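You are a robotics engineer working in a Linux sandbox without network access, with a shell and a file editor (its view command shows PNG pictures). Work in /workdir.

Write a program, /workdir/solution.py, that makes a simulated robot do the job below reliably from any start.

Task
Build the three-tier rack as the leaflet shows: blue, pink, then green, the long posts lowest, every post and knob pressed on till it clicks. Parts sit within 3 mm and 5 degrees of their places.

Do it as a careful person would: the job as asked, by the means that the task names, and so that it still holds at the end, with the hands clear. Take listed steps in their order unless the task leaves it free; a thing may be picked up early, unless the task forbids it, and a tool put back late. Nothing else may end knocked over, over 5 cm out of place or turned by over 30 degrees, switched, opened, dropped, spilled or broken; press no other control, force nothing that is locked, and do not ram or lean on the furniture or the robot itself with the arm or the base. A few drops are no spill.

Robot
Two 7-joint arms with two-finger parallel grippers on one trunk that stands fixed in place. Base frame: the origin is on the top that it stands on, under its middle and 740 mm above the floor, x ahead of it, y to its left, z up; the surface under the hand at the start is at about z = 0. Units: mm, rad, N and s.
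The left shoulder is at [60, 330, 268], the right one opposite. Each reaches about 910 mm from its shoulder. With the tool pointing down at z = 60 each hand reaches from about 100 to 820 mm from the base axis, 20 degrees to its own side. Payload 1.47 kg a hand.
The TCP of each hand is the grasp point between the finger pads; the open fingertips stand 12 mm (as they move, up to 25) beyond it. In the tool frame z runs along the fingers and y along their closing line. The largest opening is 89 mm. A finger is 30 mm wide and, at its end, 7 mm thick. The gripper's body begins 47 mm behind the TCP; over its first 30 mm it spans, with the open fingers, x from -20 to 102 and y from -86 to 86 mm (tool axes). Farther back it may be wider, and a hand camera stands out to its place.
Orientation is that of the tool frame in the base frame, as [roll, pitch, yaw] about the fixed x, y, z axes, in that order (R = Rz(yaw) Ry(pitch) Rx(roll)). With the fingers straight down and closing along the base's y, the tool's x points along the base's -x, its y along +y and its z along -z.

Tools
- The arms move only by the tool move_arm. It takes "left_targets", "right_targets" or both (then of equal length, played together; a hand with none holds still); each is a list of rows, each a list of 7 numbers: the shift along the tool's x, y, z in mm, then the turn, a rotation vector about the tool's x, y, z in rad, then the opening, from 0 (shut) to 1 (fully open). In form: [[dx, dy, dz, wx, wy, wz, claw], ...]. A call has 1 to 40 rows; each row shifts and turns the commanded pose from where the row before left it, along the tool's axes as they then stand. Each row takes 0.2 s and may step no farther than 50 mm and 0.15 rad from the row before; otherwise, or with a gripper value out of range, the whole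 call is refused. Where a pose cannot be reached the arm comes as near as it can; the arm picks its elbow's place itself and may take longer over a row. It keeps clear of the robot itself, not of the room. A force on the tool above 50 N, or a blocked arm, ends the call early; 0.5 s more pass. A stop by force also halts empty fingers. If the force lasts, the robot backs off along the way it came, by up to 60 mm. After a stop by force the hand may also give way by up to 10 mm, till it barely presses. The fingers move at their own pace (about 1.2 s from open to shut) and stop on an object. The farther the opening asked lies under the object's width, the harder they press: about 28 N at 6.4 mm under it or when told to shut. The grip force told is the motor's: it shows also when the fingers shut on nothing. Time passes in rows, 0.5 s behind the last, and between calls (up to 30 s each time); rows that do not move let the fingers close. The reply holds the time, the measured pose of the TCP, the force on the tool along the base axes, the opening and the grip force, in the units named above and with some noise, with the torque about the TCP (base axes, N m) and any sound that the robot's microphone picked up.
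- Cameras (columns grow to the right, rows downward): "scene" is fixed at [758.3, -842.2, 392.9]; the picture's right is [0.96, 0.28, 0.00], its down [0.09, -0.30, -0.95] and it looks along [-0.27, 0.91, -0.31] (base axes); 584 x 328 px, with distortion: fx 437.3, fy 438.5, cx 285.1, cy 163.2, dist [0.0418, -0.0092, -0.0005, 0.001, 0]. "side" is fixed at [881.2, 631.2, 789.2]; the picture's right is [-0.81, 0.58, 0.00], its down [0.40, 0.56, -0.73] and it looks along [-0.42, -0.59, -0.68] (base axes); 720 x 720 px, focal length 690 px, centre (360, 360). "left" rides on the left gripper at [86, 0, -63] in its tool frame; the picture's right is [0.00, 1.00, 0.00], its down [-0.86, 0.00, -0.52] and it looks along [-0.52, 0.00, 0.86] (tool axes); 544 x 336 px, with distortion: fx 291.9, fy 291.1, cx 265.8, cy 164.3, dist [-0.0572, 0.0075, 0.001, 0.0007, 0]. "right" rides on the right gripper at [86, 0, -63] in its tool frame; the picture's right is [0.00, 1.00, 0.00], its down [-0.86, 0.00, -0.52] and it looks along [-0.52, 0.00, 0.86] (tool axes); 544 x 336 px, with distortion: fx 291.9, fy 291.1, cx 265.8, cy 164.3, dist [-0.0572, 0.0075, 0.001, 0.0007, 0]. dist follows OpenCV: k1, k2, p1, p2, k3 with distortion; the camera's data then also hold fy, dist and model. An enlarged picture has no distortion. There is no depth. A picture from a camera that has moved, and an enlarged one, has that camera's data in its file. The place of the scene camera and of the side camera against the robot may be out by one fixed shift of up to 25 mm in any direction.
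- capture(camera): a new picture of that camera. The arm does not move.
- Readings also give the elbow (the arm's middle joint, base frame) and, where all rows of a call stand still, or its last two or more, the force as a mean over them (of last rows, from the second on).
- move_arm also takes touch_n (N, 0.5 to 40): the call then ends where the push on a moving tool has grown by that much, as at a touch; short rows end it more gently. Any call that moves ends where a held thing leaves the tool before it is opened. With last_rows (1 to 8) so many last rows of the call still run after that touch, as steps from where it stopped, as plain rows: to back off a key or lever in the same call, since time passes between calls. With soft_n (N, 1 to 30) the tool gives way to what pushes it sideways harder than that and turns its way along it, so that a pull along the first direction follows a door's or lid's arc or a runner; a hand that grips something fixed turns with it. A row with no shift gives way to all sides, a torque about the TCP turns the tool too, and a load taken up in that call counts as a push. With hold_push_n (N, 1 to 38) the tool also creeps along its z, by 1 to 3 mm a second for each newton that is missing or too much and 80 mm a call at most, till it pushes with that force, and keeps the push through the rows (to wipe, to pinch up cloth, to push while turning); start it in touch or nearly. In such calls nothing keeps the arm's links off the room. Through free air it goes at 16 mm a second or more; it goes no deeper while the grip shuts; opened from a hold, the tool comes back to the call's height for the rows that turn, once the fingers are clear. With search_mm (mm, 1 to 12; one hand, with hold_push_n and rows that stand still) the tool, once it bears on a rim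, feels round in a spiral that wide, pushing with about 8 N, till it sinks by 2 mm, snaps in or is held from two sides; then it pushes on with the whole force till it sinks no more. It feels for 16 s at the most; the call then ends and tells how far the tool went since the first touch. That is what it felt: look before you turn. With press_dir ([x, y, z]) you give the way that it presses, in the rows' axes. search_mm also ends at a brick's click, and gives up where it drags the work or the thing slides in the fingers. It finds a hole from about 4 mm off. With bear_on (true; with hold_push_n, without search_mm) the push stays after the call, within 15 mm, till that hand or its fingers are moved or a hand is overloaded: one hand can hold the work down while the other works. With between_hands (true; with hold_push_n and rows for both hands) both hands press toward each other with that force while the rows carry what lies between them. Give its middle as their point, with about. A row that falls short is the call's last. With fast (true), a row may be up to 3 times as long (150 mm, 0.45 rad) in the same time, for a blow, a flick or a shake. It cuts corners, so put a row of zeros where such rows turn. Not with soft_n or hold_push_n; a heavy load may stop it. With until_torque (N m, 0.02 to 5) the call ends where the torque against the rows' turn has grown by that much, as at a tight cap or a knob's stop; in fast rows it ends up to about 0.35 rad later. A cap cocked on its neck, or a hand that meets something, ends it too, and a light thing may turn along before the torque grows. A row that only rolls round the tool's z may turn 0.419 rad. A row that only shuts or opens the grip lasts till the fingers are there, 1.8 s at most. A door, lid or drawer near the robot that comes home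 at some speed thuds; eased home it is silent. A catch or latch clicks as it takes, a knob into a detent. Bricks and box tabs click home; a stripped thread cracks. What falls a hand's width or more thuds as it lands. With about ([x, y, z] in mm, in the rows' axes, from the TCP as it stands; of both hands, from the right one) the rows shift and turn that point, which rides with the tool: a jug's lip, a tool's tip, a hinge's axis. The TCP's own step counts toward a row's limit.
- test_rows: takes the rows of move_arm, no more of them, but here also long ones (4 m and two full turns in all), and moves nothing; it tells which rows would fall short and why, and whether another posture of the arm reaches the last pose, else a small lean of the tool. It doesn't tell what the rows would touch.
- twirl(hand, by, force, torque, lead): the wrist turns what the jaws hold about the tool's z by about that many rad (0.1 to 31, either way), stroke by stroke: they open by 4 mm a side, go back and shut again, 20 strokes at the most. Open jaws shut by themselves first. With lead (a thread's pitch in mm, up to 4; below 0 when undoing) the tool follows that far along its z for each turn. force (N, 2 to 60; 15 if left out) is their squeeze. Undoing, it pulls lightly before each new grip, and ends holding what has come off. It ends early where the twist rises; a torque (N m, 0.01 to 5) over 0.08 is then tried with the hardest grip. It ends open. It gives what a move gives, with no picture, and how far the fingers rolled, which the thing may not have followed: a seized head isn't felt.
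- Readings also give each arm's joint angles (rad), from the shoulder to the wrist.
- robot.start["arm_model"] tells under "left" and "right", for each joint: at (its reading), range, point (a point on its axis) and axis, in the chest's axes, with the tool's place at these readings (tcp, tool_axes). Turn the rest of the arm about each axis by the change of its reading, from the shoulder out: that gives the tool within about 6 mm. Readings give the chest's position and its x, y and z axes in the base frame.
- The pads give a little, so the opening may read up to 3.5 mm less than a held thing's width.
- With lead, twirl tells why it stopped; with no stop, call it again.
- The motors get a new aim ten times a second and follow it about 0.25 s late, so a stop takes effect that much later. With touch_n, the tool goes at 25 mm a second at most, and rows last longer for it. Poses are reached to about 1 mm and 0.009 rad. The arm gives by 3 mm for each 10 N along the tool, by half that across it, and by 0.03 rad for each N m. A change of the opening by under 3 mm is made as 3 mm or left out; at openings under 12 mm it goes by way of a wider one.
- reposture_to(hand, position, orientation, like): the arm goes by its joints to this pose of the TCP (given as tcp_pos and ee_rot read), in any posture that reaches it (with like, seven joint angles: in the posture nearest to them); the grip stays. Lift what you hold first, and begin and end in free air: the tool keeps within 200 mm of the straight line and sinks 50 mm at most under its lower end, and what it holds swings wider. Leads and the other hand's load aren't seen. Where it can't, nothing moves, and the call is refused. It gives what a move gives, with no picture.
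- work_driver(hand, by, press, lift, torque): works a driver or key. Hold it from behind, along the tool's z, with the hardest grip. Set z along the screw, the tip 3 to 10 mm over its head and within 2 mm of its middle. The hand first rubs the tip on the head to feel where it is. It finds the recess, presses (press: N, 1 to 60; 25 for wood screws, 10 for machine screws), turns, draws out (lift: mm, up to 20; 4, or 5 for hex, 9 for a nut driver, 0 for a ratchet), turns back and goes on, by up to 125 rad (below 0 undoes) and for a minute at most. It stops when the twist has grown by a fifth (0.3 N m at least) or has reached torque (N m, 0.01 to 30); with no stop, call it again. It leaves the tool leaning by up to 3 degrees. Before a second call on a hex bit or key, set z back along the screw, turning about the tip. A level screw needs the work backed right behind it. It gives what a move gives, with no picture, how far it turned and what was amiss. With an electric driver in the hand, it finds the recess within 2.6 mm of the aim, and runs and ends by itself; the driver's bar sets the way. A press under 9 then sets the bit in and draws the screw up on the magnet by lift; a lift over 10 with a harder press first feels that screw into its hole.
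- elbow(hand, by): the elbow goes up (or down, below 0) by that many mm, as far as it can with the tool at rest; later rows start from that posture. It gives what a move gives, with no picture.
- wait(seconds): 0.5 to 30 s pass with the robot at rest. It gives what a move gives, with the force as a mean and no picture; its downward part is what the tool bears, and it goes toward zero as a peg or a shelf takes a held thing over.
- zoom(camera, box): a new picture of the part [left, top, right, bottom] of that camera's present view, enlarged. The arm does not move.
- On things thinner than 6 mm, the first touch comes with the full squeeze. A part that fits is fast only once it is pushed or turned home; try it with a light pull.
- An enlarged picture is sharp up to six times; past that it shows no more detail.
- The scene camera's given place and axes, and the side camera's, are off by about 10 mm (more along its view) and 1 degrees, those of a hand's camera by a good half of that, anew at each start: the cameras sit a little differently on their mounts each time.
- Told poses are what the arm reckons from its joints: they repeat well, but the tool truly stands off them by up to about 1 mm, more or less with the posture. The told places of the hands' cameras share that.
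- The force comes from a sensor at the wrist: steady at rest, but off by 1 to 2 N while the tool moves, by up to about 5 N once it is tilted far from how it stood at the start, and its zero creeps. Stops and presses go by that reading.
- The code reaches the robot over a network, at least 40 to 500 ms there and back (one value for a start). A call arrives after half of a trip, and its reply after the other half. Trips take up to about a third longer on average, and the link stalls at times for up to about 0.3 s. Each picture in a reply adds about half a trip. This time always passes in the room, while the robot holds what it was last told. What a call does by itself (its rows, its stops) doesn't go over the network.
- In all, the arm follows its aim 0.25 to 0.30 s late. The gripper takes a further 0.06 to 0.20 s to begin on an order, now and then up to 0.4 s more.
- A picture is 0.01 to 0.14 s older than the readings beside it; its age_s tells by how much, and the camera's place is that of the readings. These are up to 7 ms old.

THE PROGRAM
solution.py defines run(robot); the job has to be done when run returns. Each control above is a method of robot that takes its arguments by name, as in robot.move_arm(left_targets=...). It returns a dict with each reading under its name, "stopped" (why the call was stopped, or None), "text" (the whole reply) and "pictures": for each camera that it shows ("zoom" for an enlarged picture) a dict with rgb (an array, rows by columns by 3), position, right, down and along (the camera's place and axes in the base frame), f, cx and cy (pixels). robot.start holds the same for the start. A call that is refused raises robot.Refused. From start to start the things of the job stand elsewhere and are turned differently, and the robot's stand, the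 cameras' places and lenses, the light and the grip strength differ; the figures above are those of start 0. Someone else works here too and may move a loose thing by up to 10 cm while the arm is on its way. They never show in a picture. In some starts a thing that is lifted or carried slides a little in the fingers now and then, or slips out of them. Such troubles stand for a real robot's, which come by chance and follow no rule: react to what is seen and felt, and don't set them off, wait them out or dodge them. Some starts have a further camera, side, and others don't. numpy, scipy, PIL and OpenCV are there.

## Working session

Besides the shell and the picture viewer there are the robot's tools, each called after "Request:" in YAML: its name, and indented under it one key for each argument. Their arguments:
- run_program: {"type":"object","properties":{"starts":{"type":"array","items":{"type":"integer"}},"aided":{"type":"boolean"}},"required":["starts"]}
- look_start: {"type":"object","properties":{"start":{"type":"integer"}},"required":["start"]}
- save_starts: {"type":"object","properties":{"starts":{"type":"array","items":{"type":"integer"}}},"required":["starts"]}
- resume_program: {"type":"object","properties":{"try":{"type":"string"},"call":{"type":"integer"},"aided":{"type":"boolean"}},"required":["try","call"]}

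Start 0 reads:
t: 0.0
left_tcp_pos: [444.2, 296.4, 255.2]
left_ee_rot: [-3.141, 0.0, -3.141]
left_wrist_force: [0.0, 0.0, 0.0]
left_torque: [0.0, 0.0, 0.0]
left_grip_width: 88.8
left_grasp_force: 0.1
left_joint angles: [1.216, -0.564, -0.944, 2.244, -0.469, 1.286, -2.646]
left_elbow: [55.0, 467.0, 532.0]
right_tcp_pos: [549.2, -331.0, 255.1]
right_ee_rot: [-3.138, 0.0, 3.141]
right_wrist_force: [0.0, 0.0, 0.0]
right_torque: [0.0, 0.0, 0.0]
right_grip_width: 88.8
right_grasp_force: 0.1
right_joint angles: [1.794, -0.511, -1.55, 1.878, -0.534, 1.316, -2.745]
right_elbow: [143.0, -457.0, 523.9]
chest position: [0.1, -0.0, 267.9]
chest axes: [[1.0, 0.0, 0.0], [0.0, 1.0, 0.0], [0.0, 0.0, 1.0]]
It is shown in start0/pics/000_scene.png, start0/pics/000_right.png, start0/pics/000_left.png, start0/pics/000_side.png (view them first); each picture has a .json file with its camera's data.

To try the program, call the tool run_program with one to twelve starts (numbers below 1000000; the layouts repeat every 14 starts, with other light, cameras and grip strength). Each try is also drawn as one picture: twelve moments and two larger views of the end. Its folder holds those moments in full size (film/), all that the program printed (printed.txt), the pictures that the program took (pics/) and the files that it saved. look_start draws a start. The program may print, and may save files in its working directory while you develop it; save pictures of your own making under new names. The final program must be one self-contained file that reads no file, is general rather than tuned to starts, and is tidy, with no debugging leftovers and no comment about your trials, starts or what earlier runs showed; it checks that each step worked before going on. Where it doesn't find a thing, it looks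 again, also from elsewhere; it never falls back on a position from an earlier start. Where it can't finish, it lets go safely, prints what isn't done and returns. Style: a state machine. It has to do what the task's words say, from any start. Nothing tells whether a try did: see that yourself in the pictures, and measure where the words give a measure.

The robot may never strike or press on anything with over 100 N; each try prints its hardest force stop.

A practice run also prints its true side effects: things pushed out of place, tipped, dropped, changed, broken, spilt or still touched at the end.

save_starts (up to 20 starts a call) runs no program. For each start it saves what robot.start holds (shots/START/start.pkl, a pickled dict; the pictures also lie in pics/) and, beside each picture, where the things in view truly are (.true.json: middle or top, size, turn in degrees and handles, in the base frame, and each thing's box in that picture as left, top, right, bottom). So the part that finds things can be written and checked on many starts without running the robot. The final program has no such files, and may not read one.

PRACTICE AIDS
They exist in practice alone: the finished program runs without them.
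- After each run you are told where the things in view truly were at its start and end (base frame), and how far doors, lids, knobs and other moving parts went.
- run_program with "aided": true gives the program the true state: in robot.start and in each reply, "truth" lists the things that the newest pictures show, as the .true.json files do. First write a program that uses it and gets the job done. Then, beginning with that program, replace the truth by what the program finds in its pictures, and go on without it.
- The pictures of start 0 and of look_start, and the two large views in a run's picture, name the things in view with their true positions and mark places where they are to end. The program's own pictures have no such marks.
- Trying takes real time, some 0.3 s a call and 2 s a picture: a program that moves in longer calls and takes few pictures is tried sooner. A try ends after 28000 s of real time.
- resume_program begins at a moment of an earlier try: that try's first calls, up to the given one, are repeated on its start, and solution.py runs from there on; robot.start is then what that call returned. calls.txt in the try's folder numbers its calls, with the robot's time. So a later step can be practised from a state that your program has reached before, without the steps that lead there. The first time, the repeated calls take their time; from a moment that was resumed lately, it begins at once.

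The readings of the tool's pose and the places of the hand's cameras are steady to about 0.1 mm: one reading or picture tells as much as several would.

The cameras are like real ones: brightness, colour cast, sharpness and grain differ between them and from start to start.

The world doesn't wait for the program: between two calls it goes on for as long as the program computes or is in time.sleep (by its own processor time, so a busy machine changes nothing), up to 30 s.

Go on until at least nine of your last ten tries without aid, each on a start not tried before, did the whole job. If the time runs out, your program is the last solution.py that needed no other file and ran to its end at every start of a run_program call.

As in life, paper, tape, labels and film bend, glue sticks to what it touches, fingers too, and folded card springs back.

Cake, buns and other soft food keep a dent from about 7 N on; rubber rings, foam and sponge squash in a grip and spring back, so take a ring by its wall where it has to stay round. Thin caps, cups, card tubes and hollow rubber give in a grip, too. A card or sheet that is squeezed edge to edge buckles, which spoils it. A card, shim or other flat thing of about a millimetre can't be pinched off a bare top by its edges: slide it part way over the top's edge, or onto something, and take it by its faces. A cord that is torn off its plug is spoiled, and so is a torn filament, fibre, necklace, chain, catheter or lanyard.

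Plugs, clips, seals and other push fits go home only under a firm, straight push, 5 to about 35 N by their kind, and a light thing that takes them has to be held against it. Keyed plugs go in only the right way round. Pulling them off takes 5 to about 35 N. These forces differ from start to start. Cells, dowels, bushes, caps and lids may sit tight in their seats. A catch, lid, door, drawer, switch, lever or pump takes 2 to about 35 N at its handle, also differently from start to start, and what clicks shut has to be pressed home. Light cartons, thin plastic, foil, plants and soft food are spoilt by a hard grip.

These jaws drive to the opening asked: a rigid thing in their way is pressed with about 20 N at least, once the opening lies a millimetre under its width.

```bash
cd /workdir; ls -laR . | head -50; cat start0/pics/*.json; nproc; free -g; python3 -c "import cv2, numpy, scipy; print(cv2.__version__, numpy.__version__, scipy.__version__)"
```

```text
.:
total 16
drwxr-xr-x  4 agent agent 4096 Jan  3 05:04 .
drwxr-xr-x 22 root  root  4096 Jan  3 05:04 ..
drwxr-xr-x  2 agent agent 4096 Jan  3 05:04 pics
drwxr-xr-x  3 agent agent 4096 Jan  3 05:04 start0

./pics:
total 8
drwxr-xr-x 2 agent agent 4096 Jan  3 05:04 .
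drwxr-xr-x 4 agent agent 4096 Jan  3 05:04 ..

./start0:
total 12
drwxr-xr-x 3 agent agent 4096 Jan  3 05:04 .
drwxr-xr-x 4 agent agent 4096 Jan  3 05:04 ..
drwxr-xr-x 2 agent agent 4096 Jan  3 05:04 pics

./start0/pics:
total 1396
drwxr-xr-x 2 agent agent   4096 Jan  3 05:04 .
drwxr-xr-x 3 agent agent   4096 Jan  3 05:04 ..
-rw-r--r-- 1 agent agent    271 Jan  1  1970 000_left.json
-rw-r--r-- 1 agent agent 246968 Jan  1  1970 000_left.png
-rw-r--r-- 1 agent agent    270 Jan  1  1970 000_right.json
-rw-r--r-- 1 agent agent 188059 Jan  1  1970 000_right.png
-rw-r--r-- 1 agent agent    272 Jan  1  1970 000_scene.json
-rw-r--r-- 1 agent agent 258086 Jan  1  1970 000_scene.png
-rw-r--r-- 1 agent agent    194 Jan  1  1970 000_side.json
-rw-r--r-- 1 agent agent 700517 Jan  1  1970 000_side.png
{"position": [358.0, 297.1, 318.5], "right": [-0.0001, 1.0, -0.0002], "down": [0.8566, 0.0003, 0.5158], "along": [0.5158, -0.0002, -0.8566], "f": 291.9, "cx": 265.8, "cy": 164.3, "fy": 291.1, "dist": [-0.0572, 0.0075, 0.001, 0.0007, 0], "model": "radial", "age_s": 0.042}{"position": [463.3, -330.7, 318.0], "right": [0.001, 1.0, -0.0045], "down": [0.8568, 0.0014, 0.5156], "along": [0.5156, -0.0042, -0.8567], "f": 291.9, "cx": 265.8, "cy": 164.3, "fy": 291.1, "dist": [-0.0572, 0.0075, 0.001, 0.0007, 0], "model": "radial", "age_s": 0.032}{"position": [758.3, -842.2, 392.9], "right": [0.9601, 0.2795, 0.0], "down": [0.0874, -0.3002, -0.9499], "along": [-0.2655, 0.912, -0.3126], "f": 437.3, "cx": 285.1, "cy": 163.2, "fy": 438.5, "dist": [0.0418, -0.0092, -0.0005, 0.001, 0], "model": "radial", "age_s": 0.057}{"position": [881.2, 631.2, 789.2], "right": [-0.8136, 0.5815, 0.0], "down": [0.3971, 0.5555, -0.7306], "along": [-0.4248, -0.5944, -0.6828], "f": 689.7, "cx": 360.0, "cy": 360.0, "age_s":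 0.06}2
               total        used        free      shared  buff/cache   available
Mem:               3           0           3           0           0           3
Swap:              0           0           0
4.12.0 2.3.5 1.16.1
```

View /workdir/start0/pics/000_scene.png

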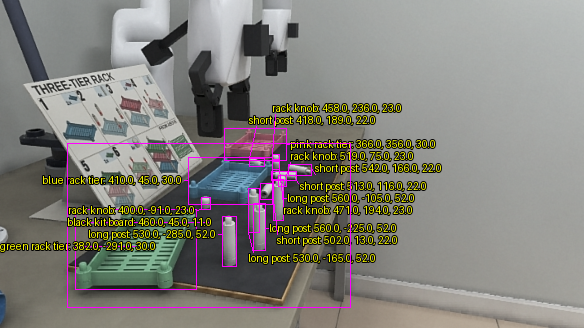

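View /workdir/start0/pics/000_side.png

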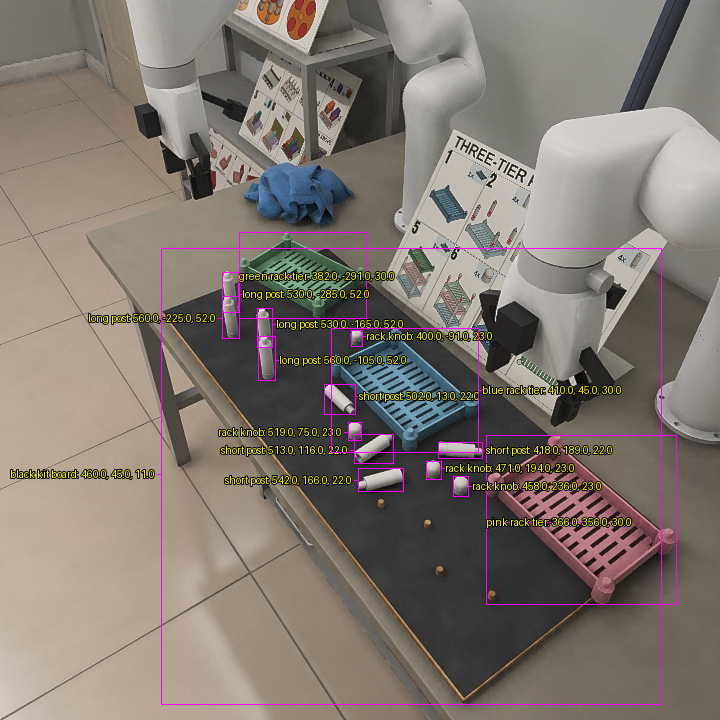

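View /workdir/start0/pics/000_left.png

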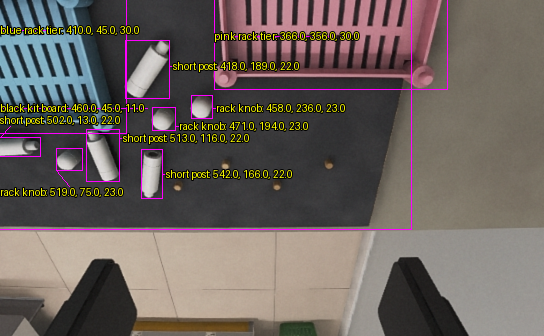

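View /workdir/start0/pics/000_right.png

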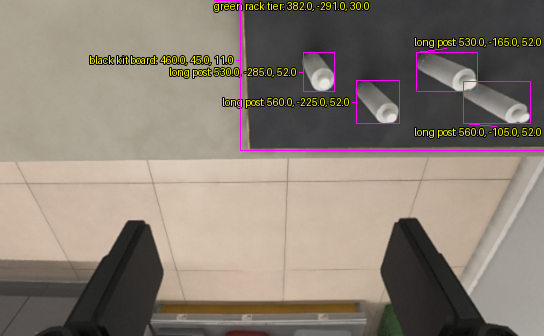

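Request:
save_starts:
  starts: [0,1,2,3,4,5,6,7,8,9,10,11,12,13,14,15,16,17,18,19]

```text
shots/0: start.pkl, pics/000_scene.true.json, pics/000_right.true.json, pics/000_left.true.json, pics/000_side.true.json
shots/1: start.pkl, pics/000_scene.true.json, pics/000_right.true.json, pics/000_left.true.json, pics/000_side.true.json
shots/2: start.pkl, pics/000_scene.true.json, pics/000_right.true.json, pics/000_left.true.json, pics/000_side.true.json
shots/3: start.pkl, pics/000_scene.true.json, pics/000_right.true.json, pics/000_left.true.json, pics/000_side.true.json
shots/4: start.pkl, pics/000_scene.true.json, pics/000_right.true.json, pics/000_left.true.json, pics/000_side.true.json
shots/5: start.pkl, pics/000_scene.true.json, pics/000_right.true.json, pics/000_left.true.json, pics/000_side.true.json
shots/6: start.pkl, pics/000_scene.true.json, pics/000_right.true.json, pics/000_left.true.json, pics/000_side.true.json
shots/7: start.pkl, pics/000_scene.true.json, pics/000_right.true.json, pics/000_left.true.json, pics/000_side.true.json
shots/8: start.pkl, pics/000_scene.true.json, pics/000_right.true.json, pics/000_left.true.json, pics/000_side.true.json
shots/9: start.pkl, pics/000_scene.true.json, pics/000_right.true.json, pics/000_left.true.json, pics/000_side.true.json
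shots/10: start.pkl, pics/000_scene.true.json, pics/000_right.true.json, pics/000_left.true.json, pics/000_side.true.json
shots/11: start.pkl, pics/000_scene.true.json, pics/000_right.true.json, pics/000_left.true.json, pics/000_side.true.json
shots/12: start.pkl, pics/000_scene.true.json, pics/000_right.true.json, pics/000_left.true.json, pics/000_side.true.json
shots/13: start.pkl, pics/000_scene.true.json, pics/000_right.true.json, pics/000_left.true.json, pics/000_side.true.json
shots/14: start.pkl, pics/000_scene.true.json, pics/000_right.true.json, pics/000_left.true.json, pics/000_side.true.json
shots/15: start.pkl, pics/000_scene.true.json, pics/000_right.true.json, pics/000_left.true.json, pics/000_side.true.json
shots/16: start.pkl, pics/000_scene.true.json, pics/000_right.true.json, pics/000_left.true.json, pics/000_side.true.json
shots/17: start.pkl, pics/000_scene.true.json, pics/000_right.true.json, pics/000_left.true.json, pics/000_side.true.json
shots/18: start.pkl, pics/000_scene.true.json, pics/000_right.true.json, pics/000_left.true.json, pics/000_side.true.json
shots/19: start.pkl, pics/000_scene.true.json, pics/000_right.true.json, pics/000_left.true.json, pics/000_side.true.json
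```

```bash
cd /workdir; ls -R shots/0 shots/1; cat shots/0/pics/000_side.true.json; echo; python3 -c "
import pickle
d=pickle.load(open('shots/0/start.pkl','rb'))
for k,v in d.items():
    if k=='pictures':
        for c,p in v.items(): print(c,{a:(b if a!='rgb' else b.shape) for a,b in p.items()})
    else: print(k,repr(v))
"
```

```text
shots/0:
pics
start.pkl

shots/0/pics:
000_left.json
000_left.png
000_left.true.json
000_right.json
000_right.png
000_right.true.json
000_scene.json
000_scene.png
000_scene.true.json
000_side.json
000_side.png
000_side.true.json

shots/1:
pics
start.pkl

shots/1/pics:
000_left.json
000_left.png
000_left.true.json
000_right.json
000_right.png
000_right.true.json
000_scene.json
000_scene.png
000_scene.true.json
000_side.json
000_side.png
000_side.true.json
{"time_s": 0.0, "things": [{"name": "pink rack tier", "centre": [366.0, 356.0, 30.0], "size": [205.0, 135.0, 36.0], "yaw": -90.0, "tilt": 0, "foot_top_z": [12.0, 48.0], "box": [486, 435, 676, 604]}, {"name": "green rack tier", "centre": [382.0, -291.0, 30.0], "size": [205.0, 135.0, 36.0], "yaw": 105.0, "tilt": 0, "foot_top_z": [12.0, 48.0], "box": [239, 232, 366, 318]}, {"name": "long post", "centre": [560.0, -105.0, 52.0], "size": [19.0, 19.0, 80.0], "yaw": -90.0, "tilt": 0, "foot_top_z": [12.0, 92.0], "box": [258, 336, 275, 380]}, {"name": "long post", "centre": [530.0, -165.0, 52.0], "size": [19.0, 19.0, 80.0], "yaw": -90.0, "tilt": 0, "foot_top_z": [12.0, 92.0], "box": [257, 308, 272, 347]}, {"name": "long post", "centre": [560.0, -225.0, 52.0], "size": [19.0, 19.0, 80.0], "yaw": -90.0, "tilt": 0, "foot_top_z": [12.0, 92.0], "box": [222, 296, 239, 338]}, {"name": "long post", "centre": [530.0, -285.0, 52.0], "size": [19.0, 19.0, 80.0], "yaw": -90.0, "tilt": 0, "foot_top_z": [12.0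, 92.0], "box": [222, 272, 238, 312]}, {"name": "short post", "centre": [542.0, 166.0, 22.0], "size": [19.0, 19.0, 60.0], "yaw": -17.0, "tilt": 90, "foot_top_z": [12.0, 31.0], "box": [358, 468, 403, 491]}, {"name": "short post", "centre": [502.0, 13.0, 22.0], "size": [19.0, 19.0, 60.0], "yaw": 93.0, "tilt": 90, "foot_top_z": [12.0, 31.0], "box": [324, 384, 355, 414]}, {"name": "short post", "centre": [418.0, 189.0, 22.0], "size": [19.0, 19.0, 60.0], "yaw": 139.0, "tilt": 90, "foot_top_z": [12.0, 31.0], "box": [438, 442, 482, 458]}, {"name": "short post", "centre": [513.0, 116.0, 22.0], "size": [19.0, 19.0, 60.0], "yaw": -175.0, "tilt": 90, "foot_top_z": [12.0, 31.0], "box": [354, 434, 393, 463]}, {"name": "rack knob", "centre": [519.0, 75.0, 23.0], "size": [19.0, 19.0, 22.0], "yaw": -141.0, "tilt": 0, "foot_top_z": [12.0, 34.0], "box": [348, 422, 361, 440]}, {"name": "rack knob", "centre": [400.0, -91.0, 23.0], "size": [19.0, 19.0, 22.0], "yaw": 73.0, "tilt": 0, "foot_top_z": [12.0, 34.0], "box": [351, 330, 362, 346]}, {"name": "rack knob", "centre": [471.0, 194.0, 23.0], "size": [19.0, 19.0, 22.0], "yaw": 82.0, "tilt": 0, "foot_top_z": [12.0, 34.0], "box": [426, 461, 441, 479]}, {"name": "rack knob", "centre": [458.0, 236.0, 23.0], "size": [19.0, 19.0, 22.0], "yaw": 70.0, "tilt": 0, "foot_top_z": [12.0, 34.0], "box": [453, 476, 468, 496]}, {"name": "blue rack tier", "centre": [410.0, 45.0, 30.0], "size": [205.0, 135.0, 36.0], "yaw": 90.0, "tilt": 0, "foot_top_z": [12.0, 48.0], "box": [331, 328, 478, 452]}, {"name": "black kit board", "centre": [460.0, 45.0, 11.0], "size": [800.0, 350.0, 21.0], "yaw": 90.0, "tilt": 0, "foot_top_z": [0.0, 21.0], "box": [161, 248, 661, 704]}]}
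stopped None
text 't: 0.0\nleft_tcp_pos: [444.2, 296.4, 255.2]\nleft_ee_rot: [-3.141, 0.0, -3.141]\nleft_wrist_force: [0.0, 0.0, 0.0]\nleft_torque: [0.0, 0.0, 0.0]\nleft_grip_width: 88.8\nleft_grasp_force: 0.1\nleft_joint angles: [1.216, -0.564, -0.944, 2.244, -0.469, 1.286, -2.646]\nleft_elbow: [55.0, 467.0, 532.0]\nright_tcp_pos: [549.2, -331.0, 255.1]\nright_ee_rot: [-3.138, 0.0, 3.141]\nright_wrist_force: [0.0, 0.0, 0.0]\nright_torque: [0.0, 0.0, 0.0]\nright_grip_width: 88.8\nright_grasp_force: 0.1\nright_joint angles: [1.794, -0.511, -1.55, 1.878, -0.534, 1.316, -2.745]\nright_elbow: [143.0, -457.0, 523.9]\nchest position: [0.1, -0.0, 267.9]\nchest axes: [[1.0, 0.0, 0.0], [0.0, 1.0, 0.0], [0.0, 0.0, 1.0]]'
t 0.0
left_tcp_pos [444.2, 296.4, 255.2]
left_ee_rot [-3.141, 0.0, -3.141]
left_wrist_force [0.0, 0.0, 0.0]
left_torque [0.0, 0.0, 0.0]
left_grip_width 88.8
left_grasp_force 0.1
left_joint angles [1.216, -0.564, -0.944, 2.244, -0.469, 1.286, -2.646]
left_elbow [55.0, 467.0, 532.0]
right_tcp_pos [549.2, -331.0, 255.1]
right_ee_rot [-3.138, 0.0, 3.141]
right_wrist_force [0.0, 0.0, 0.0]
right_torque [0.0, 0.0, 0.0]
right_grip_width 88.8
right_grasp_force 0.1
right_joint angles [1.794, -0.511, -1.55, 1.878, -0.534, 1.316, -2.745]
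right_elbow [143.0, -457.0, 523.9]
chest position [0.1, -0.0, 267.9]
chest axes [[1.0, 0.0, 0.0], [0.0, 1.0, 0.0], [0.0, 0.0, 1.0]]
scene {'position': array([ 758.3, -842.2,  392.9]), 'right': array([0.9601, 0.2795, 0.    ]), 'down': array([ 0.0874, -0.3002, -0.9499]), 'along': array([-0.2655,  0.912 , -0.3126]), 'f': 437.3, 'cx': 285.1, 'cy': 163.2, 'fy': 438.5, 'dist': array([ 0.0418, -0.0092, -0.0005,  0.001 ,  0.    ]), 'model': 'radial', 'age_s': 0.057, 'rgb': (328, 584, 3)}
right {'position': array([ 463.3, -330.7,  318. ]), 'right': array([ 0.001 ,  1.    , -0.0045]), 'down': array([0.8568, 0.0014, 0.5156]), 'along': array([ 0.5156, -0.0042, -0.8567]), 'f': 291.9, 'cx': 265.8, 'cy': 164.3, 'fy': 291.1, 'dist': array([-0.0572,  0.0075,  0.001 ,  0.0007,  0.    ]), 'model': 'radial', 'age_s': 0.032, 'rgb': (336, 544, 3)}
left {'position': array([358. , 297.1, 318.5]), 'right': array([-1.e-04,  1.e+00, -2.e-04]), 'down': array([8.566e-01, 3.000e-04, 5.158e-01]), 'along': array([ 5.158e-01, -2.000e-04, -8.566e-01]), 'f': 291.9, 'cx': 265.8, 'cy': 164.3, 'fy': 291.1, 'dist': array([-0.0572,  0.0075,  0.001 ,  0.0007,  0.    ]), 'model': 'radial', 'age_s': 0.042, 'rgb': (336, 544, 3)}
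side {'position': array([881.2, 631.2, 789.2]), 'right': array([-0.8136,  0.5815,  0.    ]), 'down': array([ 0.3971,  0.5555, -0.7306]), 'along': array([-0.4248, -0.5944, -0.6828]), 'f': 689.7, 'cx': 360.0, 'cy': 360.0, 'age_s': 0.06, 'rgb': (720, 720, 3)}
arm_model {'left': {'at': [1.21649, -0.56461, -0.94405, 2.24397, -0.4688, 1.28596, -2.64574], 'range': [[-3.05433, 3.05433], [-2.02458, 2.05949], [-3.05433, 3.05433], [-0.05236, 3.15905], [-3.05433, 3.05433], [-1.65806, 3.10669], [-3.05433, 3.05433]], 'point': [[60.0, 330.0, 0.0], [60.0, 330.0, 0.0], [5.6, 477.0, 247.6], [54.5, 467.4, 264.0], [377.4, 332.5, 234.0], [377.4, 332.5, 234.0], [444.2, 296.4, 137.0]], 'axis': [[0.0, 0.0, -1.0], [0.9379, 0.3469, 0.0], [0.1856, -0.5019, -0.8448], [0.3128, 0.8452, -0.4334], [-0.844, 0.4566, 0.2814], [0.4758, 0.8795, 0.0001], [0.0002, -0.0003, 1.0]], 'slides': [False, False, False, False, False, False, False], 'tcp': [444.2, 296.4, -12.8], 'tool_axes': [[-1.0, 0.0, 0.0002], [0.0, 1.0, 0.0003], [-0.0002, 0.0003, -1.0]]}, 'right': {'at': [1.79402, -0.51138, -1.54933, 1.87728, -0.53372, 1.31685, -2.74488], 'range': [[-3.05433, 3.05433], [-2.02458, 2.05949], [-3.05433, 3.05433], [-0.05236, 3.15905], [-3.05433, 3.05433], [-1.65806, 3.10669], [-3.05433, 3.05433]], 'point': [[60.0, -330.0, 0.0], [60.0, -330.0, 0.0], [91.7, -469.8, 255.6], [142.7, -457.2, 256.1], [479.2, -359.3, 234.1], [479.2, -359.3, 234.1], [549.3, -330.4, 137.0]], 'axis': [[0.0, 0.0, 1.0], [-0.9752, -0.2214, 0.0], [0.1084, -0.4772, 0.8721], [-0.214, 0.8455, 0.4893], [0.8929, 0.3724, -0.2531], [-0.3858, 0.9226, -0.0034], [-0.0004, -0.0039, -1.0]], 'slides': [False, False, False, False, False, False, False], 'tcp': [549.2, -331.0, -12.8], 'tool_axes': [[-1.0, 0.0007, 0.0004], [0.0007, 1.0, -0.0039], [-0.0004, -0.0039,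 -1.0]]}}
```

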